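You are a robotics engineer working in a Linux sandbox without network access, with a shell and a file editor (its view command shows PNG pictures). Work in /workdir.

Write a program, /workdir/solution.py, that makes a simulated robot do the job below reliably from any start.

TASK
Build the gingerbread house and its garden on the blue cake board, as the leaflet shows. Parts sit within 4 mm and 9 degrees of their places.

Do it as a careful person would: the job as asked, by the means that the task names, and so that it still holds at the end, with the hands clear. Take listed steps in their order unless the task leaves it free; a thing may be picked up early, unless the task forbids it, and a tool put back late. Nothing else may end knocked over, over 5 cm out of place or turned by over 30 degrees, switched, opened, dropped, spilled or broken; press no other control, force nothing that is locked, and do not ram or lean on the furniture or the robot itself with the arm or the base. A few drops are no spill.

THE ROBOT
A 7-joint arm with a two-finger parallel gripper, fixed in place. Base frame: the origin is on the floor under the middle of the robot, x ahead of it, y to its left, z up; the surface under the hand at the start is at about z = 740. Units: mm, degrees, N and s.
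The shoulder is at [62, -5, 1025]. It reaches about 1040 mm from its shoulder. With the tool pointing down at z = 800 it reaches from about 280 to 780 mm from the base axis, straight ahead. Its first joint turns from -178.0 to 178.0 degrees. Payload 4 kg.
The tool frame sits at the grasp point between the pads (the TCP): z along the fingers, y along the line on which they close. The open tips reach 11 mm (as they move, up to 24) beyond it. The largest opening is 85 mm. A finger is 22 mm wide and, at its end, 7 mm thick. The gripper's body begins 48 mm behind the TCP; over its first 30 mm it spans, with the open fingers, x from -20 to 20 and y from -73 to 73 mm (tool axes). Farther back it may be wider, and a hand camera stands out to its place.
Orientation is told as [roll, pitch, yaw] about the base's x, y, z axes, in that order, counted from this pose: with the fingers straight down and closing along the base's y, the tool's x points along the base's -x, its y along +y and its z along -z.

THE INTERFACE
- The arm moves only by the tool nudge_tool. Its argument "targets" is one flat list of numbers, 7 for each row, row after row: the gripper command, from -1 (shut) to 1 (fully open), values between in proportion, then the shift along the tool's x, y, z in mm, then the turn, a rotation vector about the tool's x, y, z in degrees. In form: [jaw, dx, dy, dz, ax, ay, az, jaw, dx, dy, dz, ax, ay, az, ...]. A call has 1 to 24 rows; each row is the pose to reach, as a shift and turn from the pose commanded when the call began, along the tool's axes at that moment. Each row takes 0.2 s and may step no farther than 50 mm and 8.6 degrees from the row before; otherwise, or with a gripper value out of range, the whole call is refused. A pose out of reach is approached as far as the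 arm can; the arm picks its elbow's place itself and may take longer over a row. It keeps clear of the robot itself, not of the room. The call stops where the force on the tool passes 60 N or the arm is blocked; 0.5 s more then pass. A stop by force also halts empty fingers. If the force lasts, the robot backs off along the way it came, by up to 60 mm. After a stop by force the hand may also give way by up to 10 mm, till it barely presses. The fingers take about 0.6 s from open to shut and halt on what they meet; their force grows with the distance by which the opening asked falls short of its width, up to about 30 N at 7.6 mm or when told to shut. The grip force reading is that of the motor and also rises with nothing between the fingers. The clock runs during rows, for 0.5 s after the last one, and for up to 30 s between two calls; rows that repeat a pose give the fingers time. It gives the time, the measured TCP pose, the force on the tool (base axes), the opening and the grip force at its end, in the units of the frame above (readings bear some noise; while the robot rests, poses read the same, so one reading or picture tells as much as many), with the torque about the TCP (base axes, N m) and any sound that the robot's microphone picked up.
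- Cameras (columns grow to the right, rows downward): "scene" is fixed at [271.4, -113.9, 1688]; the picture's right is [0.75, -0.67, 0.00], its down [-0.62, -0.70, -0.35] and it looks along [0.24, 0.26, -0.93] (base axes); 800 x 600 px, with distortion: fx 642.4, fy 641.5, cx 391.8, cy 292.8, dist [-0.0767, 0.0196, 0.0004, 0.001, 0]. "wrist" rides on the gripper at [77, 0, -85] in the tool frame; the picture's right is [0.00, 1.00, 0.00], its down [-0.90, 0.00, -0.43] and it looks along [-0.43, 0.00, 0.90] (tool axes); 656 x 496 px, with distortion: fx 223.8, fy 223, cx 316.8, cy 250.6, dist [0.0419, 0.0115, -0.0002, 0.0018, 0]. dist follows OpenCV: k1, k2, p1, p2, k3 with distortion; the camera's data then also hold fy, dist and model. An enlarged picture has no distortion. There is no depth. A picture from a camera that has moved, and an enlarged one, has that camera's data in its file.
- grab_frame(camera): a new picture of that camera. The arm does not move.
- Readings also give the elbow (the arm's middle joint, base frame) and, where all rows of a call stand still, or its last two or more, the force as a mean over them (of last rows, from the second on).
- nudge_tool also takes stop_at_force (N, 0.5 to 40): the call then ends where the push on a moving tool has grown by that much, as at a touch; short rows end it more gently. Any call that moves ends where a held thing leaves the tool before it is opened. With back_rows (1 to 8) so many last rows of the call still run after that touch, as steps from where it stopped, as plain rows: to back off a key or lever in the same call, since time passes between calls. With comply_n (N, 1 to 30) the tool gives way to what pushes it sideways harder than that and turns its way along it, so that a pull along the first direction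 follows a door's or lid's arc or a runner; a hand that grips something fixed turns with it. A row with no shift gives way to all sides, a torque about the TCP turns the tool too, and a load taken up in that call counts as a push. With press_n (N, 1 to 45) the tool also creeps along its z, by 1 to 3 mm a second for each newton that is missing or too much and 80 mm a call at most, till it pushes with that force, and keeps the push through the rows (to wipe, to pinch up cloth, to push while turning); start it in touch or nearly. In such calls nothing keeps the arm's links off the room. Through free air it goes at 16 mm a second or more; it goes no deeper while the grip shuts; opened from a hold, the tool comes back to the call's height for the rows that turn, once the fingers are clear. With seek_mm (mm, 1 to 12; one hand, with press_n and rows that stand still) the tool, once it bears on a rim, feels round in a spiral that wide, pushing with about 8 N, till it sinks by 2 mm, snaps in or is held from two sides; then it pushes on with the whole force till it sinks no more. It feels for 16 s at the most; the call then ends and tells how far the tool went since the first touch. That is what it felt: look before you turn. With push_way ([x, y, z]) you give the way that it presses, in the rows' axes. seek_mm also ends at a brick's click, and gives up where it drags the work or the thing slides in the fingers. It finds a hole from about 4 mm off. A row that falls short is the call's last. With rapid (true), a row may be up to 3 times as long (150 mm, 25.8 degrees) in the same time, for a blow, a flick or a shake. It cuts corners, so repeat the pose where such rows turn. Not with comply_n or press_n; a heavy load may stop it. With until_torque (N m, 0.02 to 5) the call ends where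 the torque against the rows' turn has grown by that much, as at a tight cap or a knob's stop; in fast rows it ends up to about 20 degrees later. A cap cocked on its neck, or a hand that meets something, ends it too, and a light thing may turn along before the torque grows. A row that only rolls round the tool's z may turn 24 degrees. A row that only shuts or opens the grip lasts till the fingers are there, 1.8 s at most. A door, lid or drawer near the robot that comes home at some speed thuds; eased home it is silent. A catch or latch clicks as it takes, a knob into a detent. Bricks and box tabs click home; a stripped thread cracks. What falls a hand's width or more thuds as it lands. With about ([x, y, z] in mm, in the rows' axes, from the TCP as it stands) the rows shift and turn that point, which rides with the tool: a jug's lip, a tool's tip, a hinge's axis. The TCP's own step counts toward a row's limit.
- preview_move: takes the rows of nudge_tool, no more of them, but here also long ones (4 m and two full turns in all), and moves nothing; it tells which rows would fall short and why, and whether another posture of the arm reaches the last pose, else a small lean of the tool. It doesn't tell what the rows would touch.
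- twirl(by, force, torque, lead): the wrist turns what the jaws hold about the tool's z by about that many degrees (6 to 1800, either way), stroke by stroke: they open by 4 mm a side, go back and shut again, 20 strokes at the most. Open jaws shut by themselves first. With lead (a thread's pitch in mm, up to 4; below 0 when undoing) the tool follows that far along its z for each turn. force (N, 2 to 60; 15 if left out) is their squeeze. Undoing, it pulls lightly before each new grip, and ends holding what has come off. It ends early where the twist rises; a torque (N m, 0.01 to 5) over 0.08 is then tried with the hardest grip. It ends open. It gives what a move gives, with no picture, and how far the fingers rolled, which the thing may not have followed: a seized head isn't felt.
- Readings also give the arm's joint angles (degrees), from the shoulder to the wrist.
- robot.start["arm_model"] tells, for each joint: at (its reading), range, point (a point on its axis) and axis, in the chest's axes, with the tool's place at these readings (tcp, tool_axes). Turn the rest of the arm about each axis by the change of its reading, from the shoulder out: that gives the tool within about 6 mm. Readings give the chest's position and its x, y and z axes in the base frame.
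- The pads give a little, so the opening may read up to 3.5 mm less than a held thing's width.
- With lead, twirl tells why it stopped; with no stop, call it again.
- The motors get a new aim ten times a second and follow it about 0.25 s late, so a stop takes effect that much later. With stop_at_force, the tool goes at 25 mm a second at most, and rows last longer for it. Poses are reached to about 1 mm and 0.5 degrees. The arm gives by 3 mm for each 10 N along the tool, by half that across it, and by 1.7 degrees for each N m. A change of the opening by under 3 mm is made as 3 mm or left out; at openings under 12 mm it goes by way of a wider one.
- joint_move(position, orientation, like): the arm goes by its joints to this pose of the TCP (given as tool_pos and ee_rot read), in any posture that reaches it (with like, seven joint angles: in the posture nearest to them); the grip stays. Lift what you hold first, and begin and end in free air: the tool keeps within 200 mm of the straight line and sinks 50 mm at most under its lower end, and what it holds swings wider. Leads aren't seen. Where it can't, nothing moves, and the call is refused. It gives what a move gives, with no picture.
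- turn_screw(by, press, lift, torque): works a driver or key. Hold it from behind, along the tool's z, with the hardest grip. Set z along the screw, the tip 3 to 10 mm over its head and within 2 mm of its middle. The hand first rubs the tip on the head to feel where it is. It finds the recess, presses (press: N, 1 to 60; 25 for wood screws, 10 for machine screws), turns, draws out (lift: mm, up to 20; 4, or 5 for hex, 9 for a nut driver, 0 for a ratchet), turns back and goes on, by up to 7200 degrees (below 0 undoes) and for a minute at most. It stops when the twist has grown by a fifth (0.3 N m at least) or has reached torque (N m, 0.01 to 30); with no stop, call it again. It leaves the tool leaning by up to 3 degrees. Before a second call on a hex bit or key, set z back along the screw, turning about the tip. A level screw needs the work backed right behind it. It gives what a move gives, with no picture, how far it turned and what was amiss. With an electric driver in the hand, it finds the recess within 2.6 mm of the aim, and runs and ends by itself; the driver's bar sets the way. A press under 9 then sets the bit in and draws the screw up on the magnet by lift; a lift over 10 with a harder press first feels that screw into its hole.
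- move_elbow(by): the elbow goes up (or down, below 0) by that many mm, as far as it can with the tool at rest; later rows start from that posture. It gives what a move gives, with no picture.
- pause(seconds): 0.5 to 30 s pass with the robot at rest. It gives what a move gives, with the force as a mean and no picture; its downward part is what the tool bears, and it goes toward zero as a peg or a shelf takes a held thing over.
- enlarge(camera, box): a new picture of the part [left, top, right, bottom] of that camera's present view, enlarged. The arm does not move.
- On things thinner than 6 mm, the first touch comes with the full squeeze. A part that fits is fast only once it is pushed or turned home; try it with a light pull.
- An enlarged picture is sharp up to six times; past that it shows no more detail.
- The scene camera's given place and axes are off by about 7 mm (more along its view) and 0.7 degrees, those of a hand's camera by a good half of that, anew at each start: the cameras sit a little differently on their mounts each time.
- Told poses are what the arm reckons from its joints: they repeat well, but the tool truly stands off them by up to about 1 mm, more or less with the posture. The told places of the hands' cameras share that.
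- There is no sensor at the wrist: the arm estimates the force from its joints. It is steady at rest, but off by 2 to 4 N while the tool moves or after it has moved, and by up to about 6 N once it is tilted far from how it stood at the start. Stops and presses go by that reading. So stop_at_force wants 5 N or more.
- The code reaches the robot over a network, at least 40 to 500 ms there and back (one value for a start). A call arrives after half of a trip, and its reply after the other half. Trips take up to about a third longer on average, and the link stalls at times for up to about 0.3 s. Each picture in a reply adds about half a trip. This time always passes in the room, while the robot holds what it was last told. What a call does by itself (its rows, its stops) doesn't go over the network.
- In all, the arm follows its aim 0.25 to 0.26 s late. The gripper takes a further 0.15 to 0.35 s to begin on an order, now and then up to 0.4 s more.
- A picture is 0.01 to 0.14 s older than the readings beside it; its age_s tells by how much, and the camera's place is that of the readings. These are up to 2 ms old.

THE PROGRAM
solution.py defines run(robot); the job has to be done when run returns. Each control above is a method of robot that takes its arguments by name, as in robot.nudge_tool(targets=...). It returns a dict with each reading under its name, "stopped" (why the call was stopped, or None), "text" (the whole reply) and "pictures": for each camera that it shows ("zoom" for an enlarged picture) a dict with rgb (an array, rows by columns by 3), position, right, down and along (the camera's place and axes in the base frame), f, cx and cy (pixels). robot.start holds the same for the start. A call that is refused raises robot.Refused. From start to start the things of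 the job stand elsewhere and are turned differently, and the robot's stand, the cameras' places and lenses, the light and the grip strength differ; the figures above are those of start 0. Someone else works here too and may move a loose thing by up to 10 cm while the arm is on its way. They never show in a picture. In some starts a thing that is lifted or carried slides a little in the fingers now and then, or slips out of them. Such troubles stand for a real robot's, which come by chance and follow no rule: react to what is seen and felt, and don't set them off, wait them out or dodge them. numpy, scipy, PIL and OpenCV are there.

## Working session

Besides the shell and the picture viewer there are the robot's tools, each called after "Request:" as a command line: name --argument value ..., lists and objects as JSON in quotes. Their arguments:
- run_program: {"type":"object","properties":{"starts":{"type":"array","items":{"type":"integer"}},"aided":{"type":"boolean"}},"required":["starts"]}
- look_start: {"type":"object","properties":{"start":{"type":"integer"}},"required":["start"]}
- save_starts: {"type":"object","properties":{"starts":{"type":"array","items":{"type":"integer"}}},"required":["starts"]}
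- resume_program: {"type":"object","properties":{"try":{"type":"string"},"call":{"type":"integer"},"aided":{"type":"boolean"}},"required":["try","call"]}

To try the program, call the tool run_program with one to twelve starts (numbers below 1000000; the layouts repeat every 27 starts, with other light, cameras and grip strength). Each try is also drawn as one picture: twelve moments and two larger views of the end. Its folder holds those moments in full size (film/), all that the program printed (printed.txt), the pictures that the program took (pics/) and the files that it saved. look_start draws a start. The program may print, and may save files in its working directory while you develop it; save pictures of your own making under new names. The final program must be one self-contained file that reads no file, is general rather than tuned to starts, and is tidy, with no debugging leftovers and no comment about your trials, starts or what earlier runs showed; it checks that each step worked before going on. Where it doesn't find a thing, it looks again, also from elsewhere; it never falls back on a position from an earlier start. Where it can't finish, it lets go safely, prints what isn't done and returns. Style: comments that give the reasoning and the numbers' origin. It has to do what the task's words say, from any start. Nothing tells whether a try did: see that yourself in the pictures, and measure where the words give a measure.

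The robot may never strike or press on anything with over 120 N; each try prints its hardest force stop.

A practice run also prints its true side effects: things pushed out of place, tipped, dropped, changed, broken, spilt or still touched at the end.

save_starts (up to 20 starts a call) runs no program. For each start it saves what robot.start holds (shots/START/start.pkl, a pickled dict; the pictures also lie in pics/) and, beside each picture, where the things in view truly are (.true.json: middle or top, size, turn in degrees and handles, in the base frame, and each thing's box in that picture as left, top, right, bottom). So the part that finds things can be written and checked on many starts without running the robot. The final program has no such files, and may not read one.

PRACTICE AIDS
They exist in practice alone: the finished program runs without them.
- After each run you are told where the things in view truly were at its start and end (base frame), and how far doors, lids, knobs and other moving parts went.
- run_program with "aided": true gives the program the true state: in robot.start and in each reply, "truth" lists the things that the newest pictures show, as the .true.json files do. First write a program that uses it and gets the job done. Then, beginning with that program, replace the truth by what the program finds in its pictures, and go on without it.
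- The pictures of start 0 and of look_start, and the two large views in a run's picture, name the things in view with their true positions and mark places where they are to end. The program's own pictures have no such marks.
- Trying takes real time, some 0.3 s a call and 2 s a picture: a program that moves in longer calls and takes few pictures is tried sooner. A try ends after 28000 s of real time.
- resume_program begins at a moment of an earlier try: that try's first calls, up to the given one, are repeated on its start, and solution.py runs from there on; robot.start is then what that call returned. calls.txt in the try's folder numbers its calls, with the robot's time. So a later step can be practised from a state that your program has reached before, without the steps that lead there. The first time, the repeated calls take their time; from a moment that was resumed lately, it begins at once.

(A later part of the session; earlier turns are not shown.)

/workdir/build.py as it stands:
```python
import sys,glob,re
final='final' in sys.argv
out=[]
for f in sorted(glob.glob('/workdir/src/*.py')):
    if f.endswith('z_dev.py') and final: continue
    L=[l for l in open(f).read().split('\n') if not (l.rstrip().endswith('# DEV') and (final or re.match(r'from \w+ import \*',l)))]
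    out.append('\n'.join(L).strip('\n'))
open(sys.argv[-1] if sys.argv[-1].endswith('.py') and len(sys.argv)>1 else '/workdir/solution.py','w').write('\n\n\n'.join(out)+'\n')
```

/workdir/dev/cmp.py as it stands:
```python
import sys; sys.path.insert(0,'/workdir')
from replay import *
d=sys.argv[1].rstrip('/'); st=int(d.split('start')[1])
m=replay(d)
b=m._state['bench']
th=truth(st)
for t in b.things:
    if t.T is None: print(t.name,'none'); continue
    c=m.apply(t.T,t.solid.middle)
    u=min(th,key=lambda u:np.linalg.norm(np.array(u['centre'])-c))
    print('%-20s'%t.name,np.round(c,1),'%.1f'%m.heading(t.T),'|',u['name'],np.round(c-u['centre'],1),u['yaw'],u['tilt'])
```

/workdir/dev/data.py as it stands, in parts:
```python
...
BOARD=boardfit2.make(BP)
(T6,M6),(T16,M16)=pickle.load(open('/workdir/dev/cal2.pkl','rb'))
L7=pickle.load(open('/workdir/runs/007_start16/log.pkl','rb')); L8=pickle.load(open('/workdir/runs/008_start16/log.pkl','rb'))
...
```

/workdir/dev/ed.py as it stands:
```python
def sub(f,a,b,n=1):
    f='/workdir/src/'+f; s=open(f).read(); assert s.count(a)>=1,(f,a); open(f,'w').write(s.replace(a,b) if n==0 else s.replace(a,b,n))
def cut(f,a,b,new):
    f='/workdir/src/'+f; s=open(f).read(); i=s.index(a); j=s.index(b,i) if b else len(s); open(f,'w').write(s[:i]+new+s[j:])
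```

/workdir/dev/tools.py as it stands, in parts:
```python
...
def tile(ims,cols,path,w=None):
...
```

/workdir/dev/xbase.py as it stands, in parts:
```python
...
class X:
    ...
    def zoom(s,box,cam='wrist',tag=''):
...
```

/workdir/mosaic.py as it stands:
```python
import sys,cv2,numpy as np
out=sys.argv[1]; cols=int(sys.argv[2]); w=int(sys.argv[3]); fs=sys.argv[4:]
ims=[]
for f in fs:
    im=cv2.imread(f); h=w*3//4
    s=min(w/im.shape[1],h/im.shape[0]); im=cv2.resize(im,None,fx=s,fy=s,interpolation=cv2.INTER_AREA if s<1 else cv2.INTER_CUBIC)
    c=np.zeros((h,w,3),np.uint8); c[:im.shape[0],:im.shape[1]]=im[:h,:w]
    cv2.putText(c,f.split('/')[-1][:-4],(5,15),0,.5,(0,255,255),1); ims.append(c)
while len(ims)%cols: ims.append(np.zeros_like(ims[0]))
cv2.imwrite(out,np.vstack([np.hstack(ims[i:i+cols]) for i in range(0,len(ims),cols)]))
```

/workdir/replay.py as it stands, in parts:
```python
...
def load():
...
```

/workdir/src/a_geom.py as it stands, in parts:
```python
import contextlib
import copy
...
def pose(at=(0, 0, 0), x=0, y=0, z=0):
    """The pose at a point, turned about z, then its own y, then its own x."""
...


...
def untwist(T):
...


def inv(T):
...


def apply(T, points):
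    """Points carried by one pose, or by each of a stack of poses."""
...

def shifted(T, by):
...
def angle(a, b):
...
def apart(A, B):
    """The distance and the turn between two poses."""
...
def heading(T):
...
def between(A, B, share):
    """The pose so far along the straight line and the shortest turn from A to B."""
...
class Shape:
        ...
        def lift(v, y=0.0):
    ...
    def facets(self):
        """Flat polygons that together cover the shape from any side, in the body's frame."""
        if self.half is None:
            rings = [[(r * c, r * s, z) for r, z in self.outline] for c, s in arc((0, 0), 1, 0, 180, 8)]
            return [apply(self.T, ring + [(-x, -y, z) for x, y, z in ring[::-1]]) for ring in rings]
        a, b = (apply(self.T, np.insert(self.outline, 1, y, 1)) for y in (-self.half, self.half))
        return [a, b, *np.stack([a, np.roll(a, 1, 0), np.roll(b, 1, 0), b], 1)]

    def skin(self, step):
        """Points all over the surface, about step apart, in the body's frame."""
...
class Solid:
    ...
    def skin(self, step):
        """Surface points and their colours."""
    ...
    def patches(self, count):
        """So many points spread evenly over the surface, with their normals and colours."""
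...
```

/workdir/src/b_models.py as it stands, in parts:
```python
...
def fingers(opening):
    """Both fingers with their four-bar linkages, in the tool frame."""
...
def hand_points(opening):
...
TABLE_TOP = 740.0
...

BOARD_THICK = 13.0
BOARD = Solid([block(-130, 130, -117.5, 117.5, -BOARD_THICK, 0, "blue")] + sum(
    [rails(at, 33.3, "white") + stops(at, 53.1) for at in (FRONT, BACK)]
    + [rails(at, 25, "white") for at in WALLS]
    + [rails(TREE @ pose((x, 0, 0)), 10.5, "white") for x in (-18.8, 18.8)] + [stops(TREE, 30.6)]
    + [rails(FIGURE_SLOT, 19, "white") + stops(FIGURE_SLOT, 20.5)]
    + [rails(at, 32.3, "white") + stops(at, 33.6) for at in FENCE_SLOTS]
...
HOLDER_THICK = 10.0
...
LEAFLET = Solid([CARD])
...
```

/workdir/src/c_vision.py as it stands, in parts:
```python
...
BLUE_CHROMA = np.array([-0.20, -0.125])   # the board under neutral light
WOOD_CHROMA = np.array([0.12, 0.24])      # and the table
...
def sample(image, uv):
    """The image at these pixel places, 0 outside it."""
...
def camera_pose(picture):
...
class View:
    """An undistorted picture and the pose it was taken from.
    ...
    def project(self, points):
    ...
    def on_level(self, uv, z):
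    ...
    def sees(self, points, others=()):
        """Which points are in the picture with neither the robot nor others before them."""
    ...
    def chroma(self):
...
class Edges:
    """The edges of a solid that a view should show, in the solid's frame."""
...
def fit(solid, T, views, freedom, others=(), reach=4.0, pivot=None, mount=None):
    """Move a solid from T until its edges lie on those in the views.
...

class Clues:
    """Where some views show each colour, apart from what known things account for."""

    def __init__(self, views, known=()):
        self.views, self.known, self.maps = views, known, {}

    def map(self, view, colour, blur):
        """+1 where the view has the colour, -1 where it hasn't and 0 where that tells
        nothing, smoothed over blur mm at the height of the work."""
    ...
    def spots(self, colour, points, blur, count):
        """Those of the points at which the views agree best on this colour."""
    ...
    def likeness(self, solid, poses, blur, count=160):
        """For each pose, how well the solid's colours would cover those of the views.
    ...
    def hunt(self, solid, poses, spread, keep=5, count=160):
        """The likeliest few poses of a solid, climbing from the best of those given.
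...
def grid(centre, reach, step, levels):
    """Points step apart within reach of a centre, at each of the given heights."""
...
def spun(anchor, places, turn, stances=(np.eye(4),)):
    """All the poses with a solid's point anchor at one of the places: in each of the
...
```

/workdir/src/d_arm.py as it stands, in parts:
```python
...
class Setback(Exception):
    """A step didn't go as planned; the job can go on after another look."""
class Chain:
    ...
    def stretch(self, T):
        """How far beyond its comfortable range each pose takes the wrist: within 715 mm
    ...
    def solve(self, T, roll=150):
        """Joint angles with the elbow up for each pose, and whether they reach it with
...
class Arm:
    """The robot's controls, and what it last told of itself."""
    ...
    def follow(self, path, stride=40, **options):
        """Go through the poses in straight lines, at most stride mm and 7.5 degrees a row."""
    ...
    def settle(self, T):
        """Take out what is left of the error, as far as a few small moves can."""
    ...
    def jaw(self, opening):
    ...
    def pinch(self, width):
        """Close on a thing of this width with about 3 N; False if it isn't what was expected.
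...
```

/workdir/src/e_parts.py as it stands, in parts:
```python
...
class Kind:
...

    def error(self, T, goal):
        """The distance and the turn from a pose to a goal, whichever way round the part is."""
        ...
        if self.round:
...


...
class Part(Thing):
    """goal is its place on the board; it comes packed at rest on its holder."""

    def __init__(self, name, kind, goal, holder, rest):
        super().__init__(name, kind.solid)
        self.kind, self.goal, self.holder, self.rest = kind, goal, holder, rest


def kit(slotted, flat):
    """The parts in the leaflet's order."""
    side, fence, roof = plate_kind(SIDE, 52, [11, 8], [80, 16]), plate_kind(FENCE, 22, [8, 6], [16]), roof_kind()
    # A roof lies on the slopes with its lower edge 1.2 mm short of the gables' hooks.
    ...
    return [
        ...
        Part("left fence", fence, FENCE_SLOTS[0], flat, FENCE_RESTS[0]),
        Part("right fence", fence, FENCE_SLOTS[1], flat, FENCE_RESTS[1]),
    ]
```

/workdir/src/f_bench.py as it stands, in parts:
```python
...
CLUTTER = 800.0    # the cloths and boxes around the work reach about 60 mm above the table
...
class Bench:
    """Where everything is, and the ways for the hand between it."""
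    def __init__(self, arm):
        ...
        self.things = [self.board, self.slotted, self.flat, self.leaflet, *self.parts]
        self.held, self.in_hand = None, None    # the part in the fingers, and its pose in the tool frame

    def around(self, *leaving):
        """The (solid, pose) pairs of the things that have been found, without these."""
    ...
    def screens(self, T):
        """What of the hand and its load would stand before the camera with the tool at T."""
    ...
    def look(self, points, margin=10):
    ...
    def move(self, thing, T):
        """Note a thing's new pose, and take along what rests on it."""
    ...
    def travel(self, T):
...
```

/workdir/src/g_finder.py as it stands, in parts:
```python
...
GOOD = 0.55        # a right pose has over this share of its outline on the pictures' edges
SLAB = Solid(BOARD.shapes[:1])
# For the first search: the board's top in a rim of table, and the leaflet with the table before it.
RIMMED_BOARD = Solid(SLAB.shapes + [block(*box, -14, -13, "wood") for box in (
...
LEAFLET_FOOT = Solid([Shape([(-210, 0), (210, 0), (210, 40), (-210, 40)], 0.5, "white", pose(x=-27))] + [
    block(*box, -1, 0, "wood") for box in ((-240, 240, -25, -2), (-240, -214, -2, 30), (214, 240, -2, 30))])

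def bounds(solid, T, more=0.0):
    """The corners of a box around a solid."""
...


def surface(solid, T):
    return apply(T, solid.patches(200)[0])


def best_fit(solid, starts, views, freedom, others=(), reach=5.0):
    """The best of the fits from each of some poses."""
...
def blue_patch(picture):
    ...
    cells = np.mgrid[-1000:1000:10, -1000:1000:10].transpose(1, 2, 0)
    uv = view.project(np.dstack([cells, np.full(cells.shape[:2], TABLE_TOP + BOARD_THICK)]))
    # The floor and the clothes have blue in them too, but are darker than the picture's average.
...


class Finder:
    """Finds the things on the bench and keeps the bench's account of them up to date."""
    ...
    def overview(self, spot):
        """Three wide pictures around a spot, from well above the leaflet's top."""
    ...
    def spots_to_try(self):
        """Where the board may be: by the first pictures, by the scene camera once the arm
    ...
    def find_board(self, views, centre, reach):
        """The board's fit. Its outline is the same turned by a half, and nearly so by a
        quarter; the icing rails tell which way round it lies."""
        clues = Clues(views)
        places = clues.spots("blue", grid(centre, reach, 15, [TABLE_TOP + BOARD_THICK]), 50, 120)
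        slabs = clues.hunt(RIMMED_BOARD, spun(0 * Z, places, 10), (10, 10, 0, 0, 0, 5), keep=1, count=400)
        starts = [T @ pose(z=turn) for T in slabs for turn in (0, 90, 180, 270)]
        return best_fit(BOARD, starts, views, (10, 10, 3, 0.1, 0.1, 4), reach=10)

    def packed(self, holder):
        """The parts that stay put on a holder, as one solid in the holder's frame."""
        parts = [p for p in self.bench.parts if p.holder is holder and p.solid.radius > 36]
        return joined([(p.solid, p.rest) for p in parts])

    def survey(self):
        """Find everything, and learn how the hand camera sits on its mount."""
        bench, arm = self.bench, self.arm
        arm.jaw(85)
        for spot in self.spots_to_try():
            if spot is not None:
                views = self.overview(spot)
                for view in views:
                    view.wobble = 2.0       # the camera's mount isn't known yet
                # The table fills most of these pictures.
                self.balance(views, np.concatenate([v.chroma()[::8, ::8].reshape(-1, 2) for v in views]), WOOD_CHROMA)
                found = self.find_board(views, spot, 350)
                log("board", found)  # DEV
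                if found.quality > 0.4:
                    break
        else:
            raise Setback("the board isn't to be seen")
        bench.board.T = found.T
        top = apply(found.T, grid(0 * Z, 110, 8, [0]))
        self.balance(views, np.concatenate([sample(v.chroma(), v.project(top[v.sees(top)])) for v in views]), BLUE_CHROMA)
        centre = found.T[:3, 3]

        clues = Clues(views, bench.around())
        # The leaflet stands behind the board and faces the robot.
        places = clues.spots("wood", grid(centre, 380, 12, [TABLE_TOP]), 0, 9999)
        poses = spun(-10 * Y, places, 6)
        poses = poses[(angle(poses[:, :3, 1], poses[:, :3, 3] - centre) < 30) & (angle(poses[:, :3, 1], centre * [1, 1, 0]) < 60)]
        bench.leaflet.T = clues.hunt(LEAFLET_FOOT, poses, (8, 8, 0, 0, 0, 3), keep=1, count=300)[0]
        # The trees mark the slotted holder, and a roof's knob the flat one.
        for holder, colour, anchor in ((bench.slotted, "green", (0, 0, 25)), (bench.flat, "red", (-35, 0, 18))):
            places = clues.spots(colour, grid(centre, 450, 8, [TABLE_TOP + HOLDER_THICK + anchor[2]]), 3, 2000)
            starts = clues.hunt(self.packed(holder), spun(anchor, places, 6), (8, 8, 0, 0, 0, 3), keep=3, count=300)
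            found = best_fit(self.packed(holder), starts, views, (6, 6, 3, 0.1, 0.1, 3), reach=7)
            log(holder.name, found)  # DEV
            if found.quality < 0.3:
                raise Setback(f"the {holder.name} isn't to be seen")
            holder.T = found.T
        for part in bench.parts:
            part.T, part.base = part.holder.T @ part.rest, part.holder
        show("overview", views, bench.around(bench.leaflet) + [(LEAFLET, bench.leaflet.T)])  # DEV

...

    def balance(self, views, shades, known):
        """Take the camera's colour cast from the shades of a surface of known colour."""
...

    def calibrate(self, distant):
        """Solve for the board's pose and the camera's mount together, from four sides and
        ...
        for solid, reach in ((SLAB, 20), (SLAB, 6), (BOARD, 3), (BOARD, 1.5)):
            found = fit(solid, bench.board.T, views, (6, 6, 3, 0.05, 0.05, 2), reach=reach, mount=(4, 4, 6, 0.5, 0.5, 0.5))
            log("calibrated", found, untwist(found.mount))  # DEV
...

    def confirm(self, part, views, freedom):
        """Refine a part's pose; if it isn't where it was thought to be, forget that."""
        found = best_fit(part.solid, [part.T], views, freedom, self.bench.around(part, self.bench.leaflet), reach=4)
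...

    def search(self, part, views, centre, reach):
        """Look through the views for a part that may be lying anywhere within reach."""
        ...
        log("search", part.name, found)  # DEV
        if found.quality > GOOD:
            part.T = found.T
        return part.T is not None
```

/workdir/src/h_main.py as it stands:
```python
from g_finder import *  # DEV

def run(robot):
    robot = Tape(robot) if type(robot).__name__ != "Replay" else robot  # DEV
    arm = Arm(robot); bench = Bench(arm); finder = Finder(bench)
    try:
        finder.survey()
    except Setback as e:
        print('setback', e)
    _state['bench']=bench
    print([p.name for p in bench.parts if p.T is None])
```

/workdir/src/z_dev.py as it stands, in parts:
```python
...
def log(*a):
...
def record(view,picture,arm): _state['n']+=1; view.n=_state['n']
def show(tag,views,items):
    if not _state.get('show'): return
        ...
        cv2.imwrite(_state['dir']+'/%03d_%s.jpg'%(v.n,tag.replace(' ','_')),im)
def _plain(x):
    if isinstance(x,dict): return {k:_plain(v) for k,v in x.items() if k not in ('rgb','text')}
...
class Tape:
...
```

View /tmp/m.png

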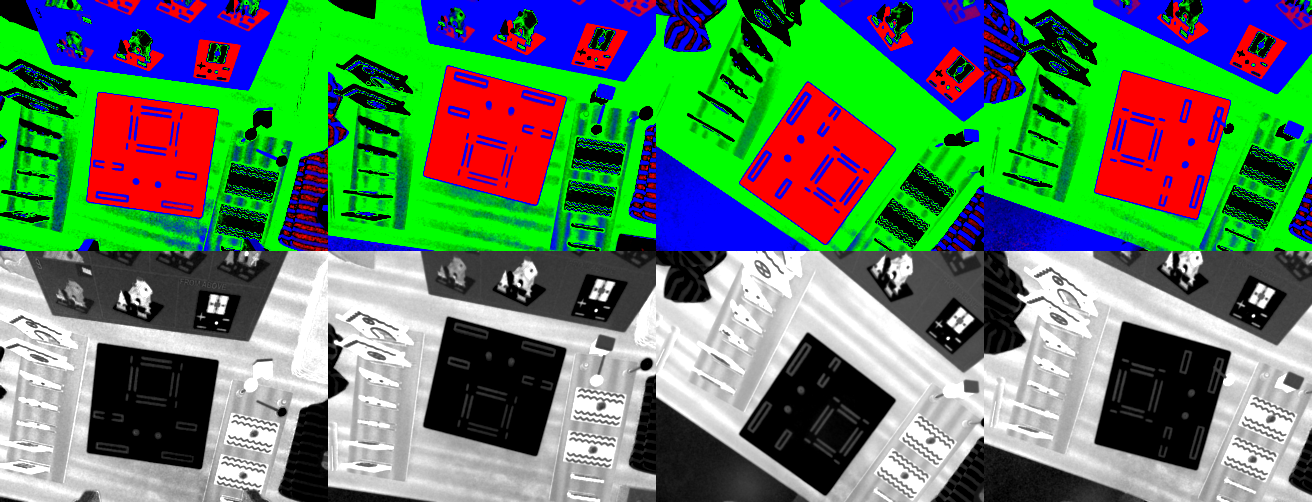

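```bash
cd /workdir; python - <<'EOF'
from replay import *
import cv2
m=load()
def pic(f):
    p=json.load(open(f[:-3]+'json')); p={k:np.array(v) if isinstance(v,list) else v for k,v in p.items()}; p['rgb']=cv2.imread(f)[...,::-1].copy(); return p
for d,c in (('014_start0',[(85,100),(390,141)]),('014_start5',[(160,68),(470,128)])):
    fs=sorted(glob.glob('runs/%s/pics/*zoom.png'%d))[:3]
    vs=[m.View(pic(f),m.camera_pose(pic(f))) for f in fs]
    cast=np.median(np.concatenate([v.chroma()[::8,::8].reshape(-1,2) for v in vs]),0)-m.WOOD_CHROMA
    vs=[m.View(pic(f),m.camera_pose(pic(f)),cast) for f in fs]
    P=vs[1].on_level(np.array(c)*656/520,740); print(P,np.linalg.norm(P[0]-P[1]))
    T=m.pose(P.mean(0),z=np.degrees(np.arctan2(*(P[1]-P[0])[1::-1])))
    cl=m.Clues(vs)
    print([round(cl.likeness(m.LEAFLET_FOOT,(T@m.pose((0,y,0)))[None],5,300)[0],2) for y in range(-20,100,10)])
p,n,c=m.LEAFLET_FOOT.patches(300); print(np.unique(c,return_counts=True)); print(np.round(np.c_[p,n][:12],2))
EOF
```

```text
[[679.93964726 401.30381146 740.        ]
 [717.61046464  -8.62048283 740.        ]] 411.6515729712551
[np.float64(-0.04), np.float64(0.15), np.float64(0.22), np.float64(0.13), np.float64(0.08), np.float64(0.08), np.float64(0.15), np.float64(0.25), np.float64(0.36), np.float64(0.43), np.float64(0.42), np.float64(0.35)]
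[[408.31153927 794.08685492 740.        ]
 [696.27522391 484.64093321 740.        ]] 422.70540821693476
[np.float64(-0.05), np.float64(0.13), np.float64(0.22), np.float64(0.16), np.float64(0.07), np.float64(0.04), np.float64(0.06), np.float64(0.11), np.float64(0.2), np.float64(0.27), np.float64(0.31), np.float64(0.29)]
(array(['white', 'wood'], dtype='<U5'), array([203,  97]))
[[-1.4035e+02  1.4680e+01  2.9910e+01  0.0000e+00 -8.8000e-01  4.8000e-01]
 [-1.8274e+02  1.8200e+00  2.4700e+00  0.0000e+00  8.8000e-01 -4.8000e-01]
 [ 1.1400e+02 -7.7500e+00 -1.0000e+00  0.0000e+00  0.0000e+00 -1.0000e+00]
 [-7.8000e+01 -2.5000e+01 -1.0000e+00  0.0000e+00 -5.3000e-01 -8.5000e-01]
 [-7.3720e+01  6.4300e+00  1.3720e+01  0.0000e+00 -8.8000e-01  4.8000e-01]
 [ 2.4000e+02 -1.3500e+01 -1.0000e+00  7.1000e-01  0.0000e+00 -7.1000e-01]
 [ 1.5644e+02  1.1930e+01  2.4510e+01  0.0000e+00 -8.8000e-01  4.8000e-01]
 [-4.3440e+01  6.4300e+00  1.3720e+01  0.0000e+00 -8.8000e-01  4.8000e-01]
 [-1.7063e+02  3.6800e+00  8.3200e+00  0.0000e+00 -8.8000e-01  4.8000e-01]
 [-1.0401e+02  4.5700e+00  7.8700e+00  0.0000e+00  8.8000e-01 -4.8000e-01]
 [ 1.8000e+02  4.5000e-01 -2.3000e-01  0.0000e+00 -3.3000e-01 -9.5000e-01]
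 [-4.3440e+01  1.4680e+01  2.9910e+01  0.0000e+00 -8.8000e-01  4.8000e-01]]
```

```bash
cd /workdir; python - <<'EOF'
import sys; sys.path.insert(0,'/workdir/dev')
from ed import *
sub('c_vision.py','class Clues:','''class Pattern:
    """Fields of colour seen from above, to be searched for like a solid. Each is given by its
    colour and two opposite corners, between which it rises along y; all count the same."""

    def __init__(self, *fields):
        self.colours = np.array([colour for colour, _, _ in fields])
        self.corners = np.array([corners for _, *corners in fields], float)
        self.middle, self.radius = self.corners.mean((0, 1)), np.abs(self.corners).max()

    def patches(self, count):
        field = np.arange(count) % len(self.colours)
        first, second = self.corners[field].transpose(1, 0, 2)
        shares = np.random.default_rng(0).random((count, 2))[:, [0, 1, 1]]
        return first + shares * (second - first), np.tile(Z, (count, 1)), self.colours[field]


class Clues:''')
cut('g_finder.py','# For the first search','def bounds(','''# For the first search: the board's top in a rim of table, and the foot of the leaflet on the table.
RIMMED_BOARD = Pattern(*[("blue", (-130, -117, 0), (130, 117, 0))] * 4,
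                       *[("wood", (s * 132, -130, -13), (s * 145, 130, -13)) for s in (-1, 1)],
                       *[("wood", (-130, s * 120, -13), (130, s * 133, -13)) for s in (-1, 1)])
LEAFLET_FOOT = Pattern(*[("white", (s * 208, 1, 2), (s * x, 9, 18)) for s in (-1, 1) for x in (0, 170)],
                       *[("wood", (s * 210, -20, 0), (0, -2, 0)) for s in (-1, 1)],
                       *[("wood", (s * 214, -5, 0), (s * 245, 9, 18)) for s in (-1, 1)])


''')
cut('g_finder.py','    def survey(','    def balance(','''    def survey(self):
        """Find everything, and learn how the hand camera sits on its mount."""
        bench, arm = self.bench, self.arm
        arm.jaw(85)
        for spot in self.spots_to_try():
            if spot is not None:
                views = self.overview(spot)
                for view in views:
                    view.wobble = 2.0       # the camera's mount isn't known yet
                # The table fills most of these pictures.
                self.balance(views, np.concatenate([v.chroma()[::8, ::8].reshape(-1, 2) for v in views]), WOOD_CHROMA)
                if self.find_board(views, spot, 350):
                    break
        else:
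            raise Setback("the board isn't to be seen")
        top = apply(bench.board.T, grid(0 * Z, 110, 8, [0]))
        self.balance(views, np.concatenate([sample(v.chroma(), v.project(top[v.sees(top)])) for v in views]), BLUE_CHROMA)
        self.find_leaflet(views)
        for holder in (bench.slotted, bench.flat):
            self.find_holder(holder, views)
        show("overview", views, bench.around(bench.leaflet) + [(LEAFLET, bench.leaflet.T)])  # DEV
        self.views = self.calibrate(views)
        for holder in (bench.slotted, bench.flat):
            found = fit(self.packed(holder), holder.T, views, ON_TABLE, reach=8)
            log(holder.name, found)  # DEV
            bench.move(holder, found.T)
        missing = [part for part in bench.parts if not self.confirm(part, views)]
        for part in missing:
            part.T = None
        for part in missing:
            self.search(part, self.views, bench.board.T[:3, 3], 450)
        show("survey", self.views, bench.around(bench.leaflet))  # DEV

    def find_leaflet(self, views):
        """It stands behind the board and faces the robot."""
        centre, clues = self.bench.board.T[:3, 3], Clues(views)
        poses = spun(0 * Z, grid(centre, 380, 12, [TABLE_TOP]), 6)
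        back = poses[:, :3, 1]
        poses = poses[(angle(back, poses[:, :3, 3] - centre) < 30) & (angle(back, centre * [1, 1, 0]) < 60)]
        self.bench.leaflet.T = clues.hunt(LEAFLET_FOOT, poses, (8, 8, 0, 0, 0, 3), keep=1, count=240)[0]

    def find_holder(self, holder, views):
        """The trees mark the slotted holder, and a roof's knob the flat one."""
        bench, level = self.bench, TABLE_TOP + HOLDER_THICK
        colour, anchor = ("green", (0, 0, 25)) if holder is bench.slotted else ("red", (-35, 0, 18))
        clues = Clues(views, bench.around())
        places = clues.spots(colour, grid(bench.board.T[:3, 3], 450, 8, [level + anchor[2]]), 3, 2000)
        starts = clues.hunt(self.packed(holder), spun(anchor, places, 6), (8, 8, 0, 0, 0, 3), keep=3, count=300)
        found = best_fit(self.packed(holder), starts, views, ON_TABLE, reach=7)
        log(holder.name, found)  # DEV
        if found.quality < 0.3:
            raise Setback(f"the {holder.name} isn't to be seen")
        holder.T = levelled(found.T, level)
        for part in bench.parts:
            if part.holder is holder:
                part.T, part.base = holder.T @ part.rest, holder

''')
sub('g_finder.py','''        return best_fit(BOARD, starts, views, (10, 10, 3, 0.1, 0.1, 4), reach=10)
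''','''        found = best_fit(BOARD, starts, views, ON_TABLE, reach=10)
        log("board", found)  # DEV
        if found.quality > 0.4:
            self.bench.move(self.bench.board, levelled(found.T, BOARD_TOP))
        return found.quality > 0.4
''')
sub('g_finder.py',"""The board's fit. Its outline is the same turned by a half, and nearly so by a
        quarter; the icing rails tell which way round it lies.""","""The board's outline is the same turned by a half, and nearly so by a quarter;
        the icing rails tell which way round it lies.""")
sub('g_finder.py','[TABLE_TOP + BOARD_THICK]','[BOARD_TOP]')
sub('g_finder.py','TABLE_TOP + BOARD_THICK','BOARD_TOP')
sub('b_models.py','BOARD_THICK = 13.0\n','BOARD_THICK = 13.2\nBOARD_TOP = TABLE_TOP + BOARD_THICK\n')
sub('g_finder.py','SLAB = ','ON_TABLE = (8, 8, 0.3, 0.03, 0.03, 3)     # the freedom of a slab that lies on the table\n\nSLAB = ')
sub('g_finder.py','''edges

ON_TABLE''','''edges
ON_TABLE''')
sub('g_finder.py','def surface(','''def levelled(T, z):
    return pose((*T[:2, 3], z), z=heading(T))


def surface(''')
sub('g_finder.py','found = fit(solid, bench.board.T, views, (6, 6, 3, 0.05, 0.05, 2), reach=reach, mount','found = fit(solid, levelled(bench.board.T, BOARD_TOP), views, ON_TABLE, reach=reach, mount')
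cut('g_finder.py','    def confirm(','    def search(','''    def confirm(self, part, views):
        """Refine the pose of a part that should be resting where it was last known."""
        freedom = (2, 2, 1, 3, 3, 3) if part.kind.round else (2, 2, 0.7, 0.7, 0.7, 1.5)
        found = best_fit(part.solid, [part.T], views, freedom, self.bench.around(part, self.bench.leaflet), reach=4)
        log("confirm", part.name, found)  # DEV
        if found.quality > GOOD and found.count > 15:
            part.T = found.T
        return part.T is found.T

''')
EOF
for s in 0 5 12; do python dev/cmp.py runs/014_start$s | cut -c1-100 | sed 's/\[[^]]*\]//' | sed 's/|[^[]*//' | tr -s ' ' | tr '\n' ';'; echo; grep -h -E "calibrated|holder" runs/014_start$s/re/log.txt | sed 's/sd \[[^]]*\]//' ; grep -h -E "confirm|search" runs/014_start$s/re/log.txt | grep -o " q[0-9.]*" | tr -d '\n'; echo; done;  python mosaic.py /tmp/m.png 3 450 runs/014_start{0,5,12}/re/002_overview.jpg
```

```text
setback the arm fell short of its aim;;board -85.4 [7.7 1.2 0. ] -86.0 0;slotted holder -0.1 [6.2 1.9 0.8] -90.0 0;flat holder 0.2 [42.7 0.1 -9.6] 0.0 0;leaflet -85.5 [ 175.4 -185.2 73. ] -90.0;window gable 89.9 [6.2 2.7 0. ] -90.0 0;door gable 89.9 [6.2 2.6 0. ] -90.0 0;left side piece 89.9 [6.2 1.3 0. ] -90.0 0;right side piece 89.9 [6.2 1.1 0. ] -90.0 0;left roof 0.2 [7.7 0. 0.6] 0.0 0;right roof 0.2 [7.7 0.3 0.6] 0.0 0;chimney 90.2 [23.7 26.6 10.2] -14.0 80;forked tree half 89.9 [6.2 1.9 0. ] -90.0 0;pointed tree half 89.9 [6.2 1.8 0. ] -90.0 0;red lollipop 0.2 [ 23.8 -19.4 25.8] -14.0 80;yellow lollipop 0.2 [ 6.5 1.6 -0.2] -90.0 3;figure 89.9 [6.2 2. 0.7] -90.0 0;left fence 90.2 [ 7.7 -0.3 0.6] -90.0 0;right fence 90.2 [ 7.7 -0.2 0.6] -90.0 0;
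[15/11] slotted holder q0.84 n2629 at [488.2 389.9 749.7] ypr [-0.1 -0.   0. ] 
[15/12] flat holder q0.70 n1836 at [470.7 -67.9 749.6] ypr [0.2 0.  0. ] 

setback the arm fell short of its aim;;board 129.0 [2.2 1. 0. ] 129.0 0;slotted holder 43.8 [ 1.5 -0.1 -33.2] -46.0 0;flat holder 44.9 [25.9 24.2 -9.6] 45.0 0;leaflet -47.6 [ -7.6 216.7 118. ] -51.0 0;window gable 133.8 [ 1.5 -0.8 0. ] -46.0 0;door gable 133.8 [ 0.9 -0.7 0. ] -46.0 0;left side piece 133.8 [ 1. -0.5 0. ] -46.0 0;right side piece 133.8 [ 1.5 -0.4 0. ] -46.0 0;left roof 44.9 [ 1.1 -0.5 0.6] 45.0 0;right roof 44.9 [ 1.3 -0.6 0.6] 45.0 0;chimney 134.9 [14.6 -7.6 11.2] -53.0 80;forked tree half 133.8 [ 1.5 -0.1 0. ] -46.0 0;pointed tree half 133.8 [1. 0.1 0. ] -46.0 0;red lollipop 44.9 [ 1. 0.8 -0.2] -45.0 3;yellow lollipop 44.9 [-17.9 25. 26.8] -53.0 80;figure 133.8 [ 1. -0.2 0.7] -46.0 0;left fence 134.9 [ 0.7 -0.6 0.6] -45.0 0;right fence 134.9 [ 0.5 -1. 0.6] -45.0 0;
[15/10] slotted holder q0.79 n2651 at [187.5 673.9 749.9] ypr [43.8 -0.   0. ] 
[15/12] flat holder q0.70 n2002 at [517.9 349.2 749.8] ypr [44.9 -0.   0. ] 

setback the arm fell short of its aim;;board 179.2 [-0.3 6.4 0. ] 179.0 0;slotted holder 5.9 [ -1.4 5.7 -33.2] -84.0 0;flat holder -0.3 [33.8 4.5 -9.6] 0.0 0;leaflet -92.0 [189.9 186.3 92. ] -90.0 3;window gable 95.9 [-1.9 6. 0. ] -84.0 0;door gable 95.9 [-1.1 5.6 0. ] -84.0 0;left side piece 95.9 [-1.7 6.8 0. ] -84.0 0;right side piece 95.9 [-1.9 6.5 0. ] -84.0 0;left roof -0.3 [-1.2 4.7 0.6] 0.0 0;right roof -0.3 [-1.2 4.2 0.6] 0.0 0;chimney 89.7 [ -2.2 -41.2 -15.8] -90.0 3;forked tree half 95.9 [-1.4 5.7 0. ] -84.0 0;pointed tree half 95.9 [-1.7 6.4 0. ] -84.0 0;red lollipop -0.3 [-0.4 5.8 -0.2] -90.0 3;yellow lollipop -0.3 [-2. 4.8 -0.2] -90.0 3;figure 95.9 [-1.2 6.1 0.7] -84.0 0;left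 fence 89.7 [-1.2 5.2 0.6] -90.0 0;right fence 89.7 [-1.2 5. 0.6] -90.0 0;
[23/11] slotted holder q0.74 n2319 at [491.6 536.7 750. ] ypr [ 5.9 -0.  -0. ] 
[23/13] flat holder q0.65 n1790 at [461.8  86.5 750. ] ypr [-0.3 -0.   0. ] 
```

View /tmp/m.png

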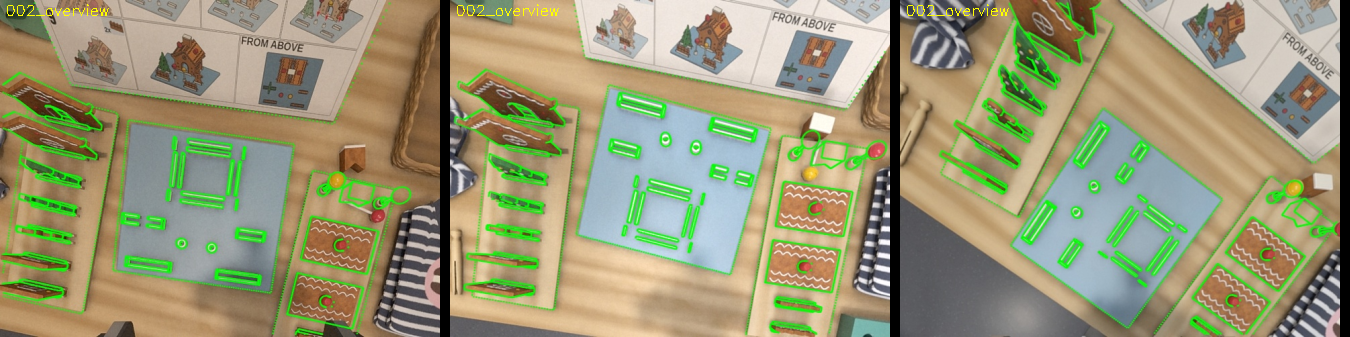

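```bash
cd /workdir; git init -q 2>/dev/null; printf 'runs\nshots\npics\nstart0\n__pycache__\n' > .gitignore; mv src/h_main.py /tmp/h_main_old.py
cat > src/h_planner.py <<'EOF'
from g_finder import *  # DEV

# ------------------------------------------------------------------ choosing how to hold a part

STANDOFF = pose((0, 0, -45))    # where the open hand waits, from the pose of a grip
STEEPEST = 58                   # beyond this tilt the wrist would come down on the table


class Move:
    """A grip, and where the part is to go with it: a pose in the frame of a base."""

    def __init__(self, grip, base, place):
        self.grip, self.base, self.place = grip, base, place


class Planner:
    """Weighs the grips that suit both ends of a move. Costs are plain numbers, about 1
    for each thing that is rather awkward, and infinite for what can't be done."""

    def __init__(self, bench):
        self.bench, self.arm = bench, bench.arm
        self.failures = collections.Counter()

    def effort(self, tools):
        """What it costs the arm to work at these poses, stand off from them and lift."""
        tilt = angle(tools[:, :3, 2], -Z)
        # The camera should look down on the work, not along the table.
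        glance = angle(apply(tools, [(0, 0, 40)])[:, 0] - (tools @ self.arm.camera)[:, :3, 3], -Z)
        cost = np.where(tilt < STEEPEST, (tilt / 50) ** 2 + ((glance - 35).clip(0) / 25) ** 2, np.inf)
        for poses in (shifted(tools, 110 * Z), tools, shifted(tools @ STANDOFF, 30 * Z)):
            left = np.isfinite(cost)
            if left.any():
                q, reached = self.arm.chain.solve(poses[left])
                strain = (np.degrees(q[:, 6]) / 150) ** 6 + (1 + self.arm.chain.stretch(poses[left]) / 25).clip(0) ** 2
                cost[left] += np.where(reached, strain / 3, np.inf)
        return cost

    def crowding(self, part, T, grip):
        """What it costs to have the hand so near to things, with the part at T: open on its
        way in and out, and shut on its way up and down."""
        bench, tool = self.bench, T @ grip.T
        others = bench.around(part)
        opened = [between(tool, tool @ STANDOFF, share) for share in (0, 0.2, 0.45, 0.7, 1)]
        opened += [shifted(opened[-1], height * Z) for height in (20, 45, 80)]
        shut = [shifted(tool, height * Z) for height in (0, 10, 25, 50, 80)]
        hand = apply(np.array(opened), hand_points(grip.wide)).reshape(-1, 3)
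        gap = min(room(hand, others + [(part.solid, T)]),
                  room(apply(np.array(shut), hand_points(round(grip.width))).reshape(-1, 3), others))
        # Off the board and the holders, nothing is known of what lies about.
        low = hand[(hand[:, 2] < CLUTTER) & (np.linalg.norm(hand - T[:3, 3], axis=1) > 50)]
        for slab in (bench.board, bench.slotted, bench.flat):
            low = low[np.any(np.abs(apply(inv(slab.T), low)[:, :2]) > slab.solid.high[:2] + 15, 1)]
        blind = CLUTTER - low[:, 2].min(initial=CLUTTER)
        return ((5 - gap) / 2.5) ** 2 + blind / 15 if gap > 1.2 else np.inf

    def choose(self, part, start, ends, ways):
        """The cheapest (cost, grip, index of the end) to take a part from start to one of the
        ends. start is None if it is in the hand already."""
        tools = np.array([grip.T for grip in ways])
        first = np.array([grip.cost + self.failures[part, grip] for grip in ways])
        if start is not None:
            first += self.effort(start @ tools)
        pairs = [(i, j) for i in np.flatnonzero(np.isfinite(first)) for j in range(len(ends))]
        best = (np.inf, None, None)
        if not pairs:
            return best
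        bound = self.effort(np.array([ends[j] @ tools[i] for i, j in pairs])) + [first[i] for i, _ in pairs]
        at_start = lru_cache(None)(lambda i: 0.0 if start is None else self.crowding(part, start, ways[i]))
        # Crowding is slow to work out, and can only add to the cost.
        for k in np.argsort(bound):
            i, j = pairs[k]
            if bound[k] >= best[0] - 0.1:
                break
            if bound[k] + at_start(i) < best[0]:
                cost = bound[k] + at_start(i) + self.crowding(part, ends[j], ways[i])
                best = min(best, (cost, ways[i], j), key=lambda option: option[0])
        return best

    def stopovers(self, part):
        """Places to put a part down for a new grip: the middle of the flat holder, in any stance."""
        flat, others = self.bench.flat, self.bench.around(part, self.bench.flat)
        places = []
        for S in spun(part.solid.middle * [1, 1, 0], [(10, 0, 0)], 45, part.kind.stances):
            S = shifted(S, -apply(S, part.solid.skin(2)[0])[:, 2].min() * Z)
            if room(surface(part.solid, flat.T @ S), others) > 4:
                places.append(S)
        return places

    def plan(self, part):
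        """The next move for a part: to its place if one grip can do that, or else to a
        stopover from which another grip can."""
        bench, kind = self.bench, part.kind
        start, ways = (None, [bench.grip]) if bench.held else (part.T, kind.grips)
        goals = [part.goal @ flip for flip in kind.flips]
        ends = [bench.board.T @ goal for goal in goals]
        cost, grip, j = self.choose(part, start, ends, ways)
        move = Move(grip, bench.board, goals[j]) if grip else None
        # A new grip is worth about as much as 4 awkward things.
        for place in self.stopovers(part) if cost > 8 else []:
            there, grip, _ = self.choose(part, start, [bench.flat.T @ place], ways)
            if there + 4 < cost:
                total = there + 4 + self.choose(part, bench.flat.T @ place, ends, kind.grips)[0]
                if total < cost:
                    cost, move = total, Move(grip, bench.flat, place)
        if move is None:
            raise Setback("no grip can take it there")
        log("plan", part.name, cost, move.base.name, "tilts", *[angle((T @ move.grip.T)[:3, 2], -Z) for T in (part.T, move.base.T @ move.place)])  # DEV
        return move


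def room(points, things):
    """How near the points come to the table or the things, up to 5 mm."""
    return min(5.0, points[:, 2].min() - TABLE_TOP, *(solid.distance(apply(inv(T), points), 5).min() for solid, T in things))
EOF
cat > src/i_builder.py <<'EOF'
from h_planner import *  # DEV

# ------------------------------------------------------------------ building

TOUCH = 8.0        # N; the force reading itself wanders by up to 4 N while the arm moves


class Builder:
    def __init__(self, robot):
        self.arm = Arm(robot)
        self.bench = Bench(self.arm)
        self.finder, self.planner = Finder(self.bench), Planner(self.bench)

    def take(self, part, grip):
        """Check on a part from just before it, and pick it up."""
        arm, bench = self.arm, self.bench
        arm.asked = grip.wide
        bench.travel(part.T @ grip.T @ STANDOFF)
        view = bench.look(bounds(part.solid, part.T, 15))
        ok = self.finder.confirm(part, [view])
        show("take " + part.name, [view], [(part.solid, part.T)])  # DEV
        if not ok:
            part.T = None
            raise Setback("it isn't where it was")
        tool = part.T @ grip.T
        arm.follow([tool @ STANDOFF @ pose(15 * Z), tool], 10, stop_at_force=TOUCH)
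        arm.settle(tool)
        if not arm.pinch(grip.width):
            raise Setback("the fingers didn't close on it")
        bench.held, bench.grip, bench.in_hand = part, grip, inv(grip.T)

    def aim(self, part, move, height):
        """The tool's pose that has the held part so high over its place."""
        place = move.place
        if move.base is self.bench.board and part.guides:
            # Where it has to fit other parts, it follows them as they stand, 55 mm up.
            offsets = [apply(inv(move.base.T) @ g.T, 55 * Z) - apply(g.goal, 55 * Z) for g in part.guides]
            place = shifted(place, np.mean(offsets, 0).clip(-2.5, 2.5) * part.follows)
        return shifted(move.base.T @ place, height * Z) @ inv(self.bench.in_hand)

    def sight(self, part, move):
        """Measure the held part and its place in one picture, so that the camera's errors cancel."""
        bench, finder = self.bench, self.finder
        place = move.base.T @ move.place
        view = bench.look(np.r_[bounds(part.solid, place, 25), bounds(part.solid, self.arm.T @ bench.in_hand)])
        finder.check_hold(view)
        if move.base is bench.board:
            ok = finder.check_board(view, place)
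            for guide in part.guides:
                finder.confirm(guide, [view])
            show("put " + part.name, [view], [(BOARD, bench.board.T)] + [(p.solid, p.T) for p in part.guides], bench)  # DEV
            if not ok:
                raise Setback("the board isn't where it was")

    def put(self, part, move):
        arm, bench = self.arm, self.bench
        stages = part.kind.stages
        bench.travel(self.aim(part, move, stages[0] + 12))
        self.sight(part, move)
        for height in stages:
            for _ in range(3):
                arm.follow([self.aim(part, move, height)], 10, stop_at_force=TOUCH)
                self.sight(part, move)
                distance, turn = apart(arm.T @ bench.in_hand, self.aim(part, move, height) @ bench.in_hand)
                log("off by", distance, turn)  # DEV
                if distance < 1.5 and turn < 2:
                    break
            arm.settle(self.aim(part, move, height))
        arm.follow([self.aim(part, move, 0.3)], 5, stop_at_force=TOUCH)
        self.sight(part, move)
        part.T, part.base = arm.T @ bench.in_hand, move.base
        log("seated", *part.kind.error(part.T, move.base.T @ move.place))  # DEV
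        self.let_go()
        view = bench.look(bounds(part.solid, part.T, 15))
        ok = self.finder.confirm(part, [view])
        show("left " + part.name, [view], [(part.solid, part.T)])  # DEV
        log("left", *part.kind.error(part.T, move.base.T @ move.place))  # DEV

    def let_go(self):
        arm, bench = self.arm, self.bench
        arm.jaw(bench.grip.wide)
        bench.held = None
        arm.follow([arm.T @ STANDOFF], 15)

    def build(self):
        self.finder.survey()
        for part in self.bench.parts:
            while part.base is not self.bench.board:
                move = self.planner.plan(part)
                self.take(part, move.grip)
                self.put(part, move)
        self.arm.follow([shifted(self.arm.T, 100 * Z)])


def run(robot):
    robot = Tape(robot) if type(robot).__name__ not in ("Replay", "Fake") else robot  # DEV
    builder = Builder(robot)
    _state["builder"], _state["bench"] = builder, builder.bench  # DEV
    try:
        builder.build()
    except Setback as trouble:
        print(trouble)
EOF
python - <<'EOF'
import sys; sys.path.insert(0,'/workdir/dev')
from ed import *
sub('a_geom.py','import contextlib','import collections\nimport contextlib')
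sub('f_bench.py','''        self.held, self.in_hand = None, None    # the part in the fingers, and its pose in the tool frame
''','''        # The part in the fingers, the grip on it and its pose in the tool frame.
        self.held, self.grip, self.in_hand = None, None, None
''')
sub('e_parts.py','''    """goal is its place on the board; it comes packed at rest on its holder."""
''','''    """goal is its place on the board; it comes packed at rest on its holder. guides are
    the parts that it has to fit, and follows tells along which of the board's axes."""
''')
sub('e_parts.py','''kind, goal, holder, rest


def kit''','''kind, goal, holder, rest
        self.guides, self.follows = [], None


def kit''')
sub('e_parts.py','    return [\n        Part("window','    parts = [\n        Part("window')
sub('e_parts.py','''FENCE_RESTS[1]),
    ]
''','''FENCE_RESTS[1]),
    ]
    gables, sides, top, (forked, pointed) = parts[:2], parts[2:4], parts[4:7], parts[7:9]
    for group, guides, follows in ((sides, gables, Y), (top, gables, X), ([pointed], [forked], X + Y)):
        for part in group:
            part.guides, part.follows = guides, follows
    return parts
''')
sub('e_parts.py','[11, 8], [80, 16])','[11, 8], [80])')
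sub('g_finder.py','    def search(','''    def check_board(self, view, place):
        """Refine the board's pose around a place on it."""
        bench = self.bench
        found = fit(BOARD, bench.board.T, [view], (2, 2, 0.2, 0.03, 0.03, 0.5), bench.around(bench.board, bench.leaflet),
                    reach=3, pivot=pose(place[:3, 3]))
        log("board", found)  # DEV
        if found.quality > GOOD:
            bench.move(bench.board, levelled(found.T, BOARD_TOP))
        return found.quality > GOOD

    def check_hold(self, view):
        """Measure how the held part sits in the fingers."""
        bench, part = self.bench, self.bench.held
        tool = view.T @ inv(self.arm.camera)
        bare = copy.copy(view)
        bare.screens = view.screens[:1]
        found = fit(part.solid, tool @ bench.in_hand, [bare], (1.5, 0.5, 1.5, *part.kind.play),
                    bench.around(bench.leaflet), reach=4, pivot=tool @ bench.grip.pivot)
        log("hold", "q%.2f n%d" % (found.quality, found.count), untwist(inv(tool @ bench.grip.pivot) @ found.T @ bench.grip.T @ bench.grip.pivot), found.doubt)  # DEV
        if found.quality > GOOD:
            bench.in_hand = inv(tool) @ found.T
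        return found.quality > GOOD

    def search(''')
sub('g_finder.py','''        if found.quality > GOOD:
            part.T = found.T
        return part.T is not None''','''        if found.quality > GOOD:
            part.T, part.base = kind.plain(found.T), None
        return part.T is not None''')
sub('e_parts.py','    def error(','''    def plain(self, T):
        """The same pose, but for a round part turned about its stick till its y is level."""
        return T @ pose(z=np.degrees(np.arctan2(T[2, 1], T[2, 0]))) if self.round else T

    def error(''')
sub('g_finder.py','''        for holder in (bench.slotted, bench.flat):
            found = fit(self.packed''','''        self.find_leaflet(views)
        for holder in (bench.slotted, bench.flat):
            found = fit(self.packed''')
cut('z_dev.py','def show(','def _plain','''def show(tag,views,items,bench=None):
    if not _state.get('show'): return
    for v in views:
        im=np.ascontiguousarray((255*(v.rgb[...,::-1]/255)**.75).astype(np.uint8))
        sets=[(s,T,v,[x for i,x in enumerate(items) if i!=j],(0,255,0)) for j,(s,T) in enumerate(items)]
        if bench is not None and bench.held:
            b=copy.copy(v); b.screens=v.screens[:1]; sets.append((*bench.screens(v.T@inv(bench.arm.camera))[1],b,items,(255,0,255)))
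        for s,T,w,o,c in sets:
            if np.linalg.norm(v.project(apply(T,s.middle))-v.size/2)>2000: continue
            e=Edges(s,T,w,o)
            for uv,r in zip(v.project(apply(T,e.p)),e.rim):
                if r or c[0]: cv2.circle(im,tuple(int(x) for x in np.round(uv*8)),6,c if r else (255,255,0),-1,cv2.LINE_AA,3)
        cv2.imwrite(_state['dir']+'/%03d_%s.jpg'%(v.n,tag.replace(' ','_')),im)
''')
EOF
python build.py; git add -A >/dev/null; git commit -qm "planner and builder" ; python - <<'EOF'
import json
th=json.load(open('/workdir/shots/0/pics/000_scene.true.json'))['things']
for t in th:
    if 'lolli' in t['name'] or 'chimney' in t['name'] or 'holder' in t['name']: print(t)
EOF
```

```text
{'name': 'gingerbread chimney', 'centre': [655.0, -58.0, 751.0], 'size': [32.0, 22.0, 36.0], 'yaw': 106.0, 'tilt': 90, 'foot_top_z': [740.0, 762.0], 'box': [535, 312, 567, 346]}
{'name': 'red lollipop', 'centre': [582.0, -94.0, 758.0], 'size': [22.0, 22.0, 67.0], 'yaw': -14.0, 'tilt': 80, 'foot_top_z': [741.0, 774.0], 'box': [523, 358, 553, 396]}
{'name': 'yellow lollipop', 'centre': [599.0, -23.0, 784.0], 'size': [22.0, 22.0, 67.0], 'yaw': -90.0, 'tilt': 3, 'foot_top_z': [749.0, 818.0], 'box': [508, 318, 525, 336]}
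{'name': 'slotted holder', 'centre': [482.0, 388.0, 749.0], 'size': [135.0, 325.0, 19.0], 'yaw': -90.0, 'tilt': 0, 'foot_top_z': [740.0, 759.0], 'box': [198, 148, 382, 301]}bash: git: command not found
bash: git: command not found
```

Request:
run_program --starts '[3,7]'

```text
start 3: the program ran to its end; ended at 248 s after 135 calls; force stops 0; side effects: none; picture: runs/015_start3/film.png
truly, at the start (base frame, mm): blue cake board middle [293.0, 503.0, 754.0], turned -46.0 degrees; gingerbread window gable middle [161.0, 723.0, 803.0], turned -44.0 degrees; gingerbread door gable middle [192.0, 755.0, 803.0], turned -44.0 degrees; gingerbread side piece middle [3.0, 562.0, 781.0], turned -44.0 degrees; gingerbread side piece middle [35.0, 594.0, 781.0], turned -44.0 degrees; gingerbread roof piece middle [421.0, 325.0, 762.0], turned 45.0 degrees; gingerbread roof piece middle [486.0, 390.0, 762.0], turned 45.0 degrees; gingerbread chimney middle [542.0, 446.0, 768.0], turned -45.0 degrees; forked tree half middle [98.0, 659.0, 783.0], turned -44.0 degrees; pointed tree half middle [129.0, 691.0, 793.0], turned -44.0 degrees; gingerbread figure middle [66.0, 626.0, 783.0], turned -44.0 degrees; red lollipop middle [574.0, 411.0, 784.0], turned -45.0 degrees; yellow lollipop middle [511.0, 479.0, 784.0], turned -45.0 degrees; gingerbread fence middle [347.0, 251.0, 766.0], turned -45.0 degrees; gingerbread fence middle [377.0, 281.0, 766.0], turned -45.0 degrees; peg block middle [467.0, 142.0, 760.0], turned -45.0 degrees
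truly, at the end (base frame, mm): blue cake board middle [293.0, 503.0, 754.0], turned -46.0 degrees; gingerbread window gable middle [358.0, 567.0, 807.0], turned -45.0 degrees; gingerbread door gable middle [302.0, 512.0, 807.0], turned -46.0 degrees; gingerbread side piece middle [299.0, 570.0, 785.0], turned -135.0 degrees; gingerbread side piece middle [361.0, 509.0, 785.0], turned -135.0 degrees; gingerbread roof piece middle [422.0, 326.0, 762.0], turned 45.0 degrees; gingerbread roof piece middle [486.0, 390.0, 762.0], turned 45.0 degrees; gingerbread chimney middle [542.0, 446.0, 768.0], turned -45.0 degrees; forked tree half middle [98.0, 659.0, 783.0], turned -44.0 degrees; pointed tree half middle [129.0, 691.0, 793.0], turned -44.0 degrees; gingerbread figure middle [66.0, 626.0, 783.0], turned -44.0 degrees; red lollipop middle [574.0, 411.0, 784.0], turned -45.0 degrees; yellow lollipop middle [511.0, 479.0, 784.0], turned -45.0 degrees; gingerbread fence middle [347.0, 251.0, 766.0], turned -45.0 degrees; gingerbread fence middle [377.0, 281.0, 766.0], turned -45.0 degrees; flat holder middle [446.0, 350.0, 752.0], turned -45.0 degrees
the fingers didn't close on it

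start 7: the program ran to its end; ended at 250 s after 118 calls; force stops 0; side effects: wall is still touched; picture: runs/015_start7/film.png
truly, at the start (base frame, mm): blue cake board middle [263.0, 485.0, 754.0], turned -143.0 degrees; gingerbread window gable middle [187.0, 736.0, 803.0], turned -45.0 degrees; gingerbread door gable middle [219.0, 768.0, 803.0], turned -45.0 degrees; gingerbread side piece middle [28.0, 577.0, 781.0], turned -45.0 degrees; gingerbread side piece middle [60.0, 609.0, 781.0], turned -45.0 degrees; gingerbread roof piece middle [421.0, 325.0, 762.0], turned 45.0 degrees; gingerbread roof piece middle [486.0, 390.0, 762.0], turned 45.0 degrees; gingerbread chimney middle [542.0, 446.0, 768.0], turned -45.0 degrees; forked tree half middle [124.0, 672.0, 783.0], turned -45.0 degrees; pointed tree half middle [155.0, 704.0, 793.0], turned -45.0 degrees; gingerbread figure middle [92.0, 641.0, 783.0], turned -45.0 degrees; red lollipop middle [574.0, 411.0, 784.0], turned -45.0 degrees; yellow lollipop middle [511.0, 479.0, 784.0], turned -45.0 degrees; gingerbread fence middle [347.0, 251.0, 766.0], turned -45.0 degrees; gingerbread fence middle [377.0, 281.0, 766.0], turned -45.0 degrees; folded t-shirt middle [612.0, 255.0, 771.0], turned -44.0 degrees
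truly, at the end (base frame, mm): blue cake board middle [263.0, 485.0, 754.0], turned -143.0 degrees; gingerbread window gable middle [318.0, 412.0, 807.0], turned -144.0 degrees; gingerbread door gable middle [271.0, 475.0, 807.0], turned -144.0 degrees; gingerbread side piece middle [331.0, 469.0, 785.0], turned -53.0 degrees; gingerbread side piece middle [259.0, 417.0, 785.0], turned -54.0 degrees; gingerbread roof piece middle [421.0, 325.0, 762.0], turned 45.0 degrees; gingerbread roof piece middle [486.0, 390.0, 762.0], turned 45.0 degrees; gingerbread chimney middle [542.0, 446.0, 768.0], turned -45.0 degrees; forked tree half middle [124.0, 672.0, 783.0], turned -45.0 degrees; pointed tree half middle [155.0, 704.0, 793.0], turned -45.0 degrees; gingerbread figure middle [92.0, 641.0, 783.0], turned -45.0 degrees; red lollipop middle [574.0, 411.0, 784.0], turned -45.0 degrees; yellow lollipop middle [511.0, 479.0, 784.0], turned -45.0 degrees; gingerbread fence middle [347.0, 251.0, 766.0], turned -45.0 degrees; gingerbread fence middle [377.0, 281.0, 766.0], turned -45.0 degrees; flat holder middle [446.0, 350.0, 752.0], turned -45.0 degrees
the board isn't where it was
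```

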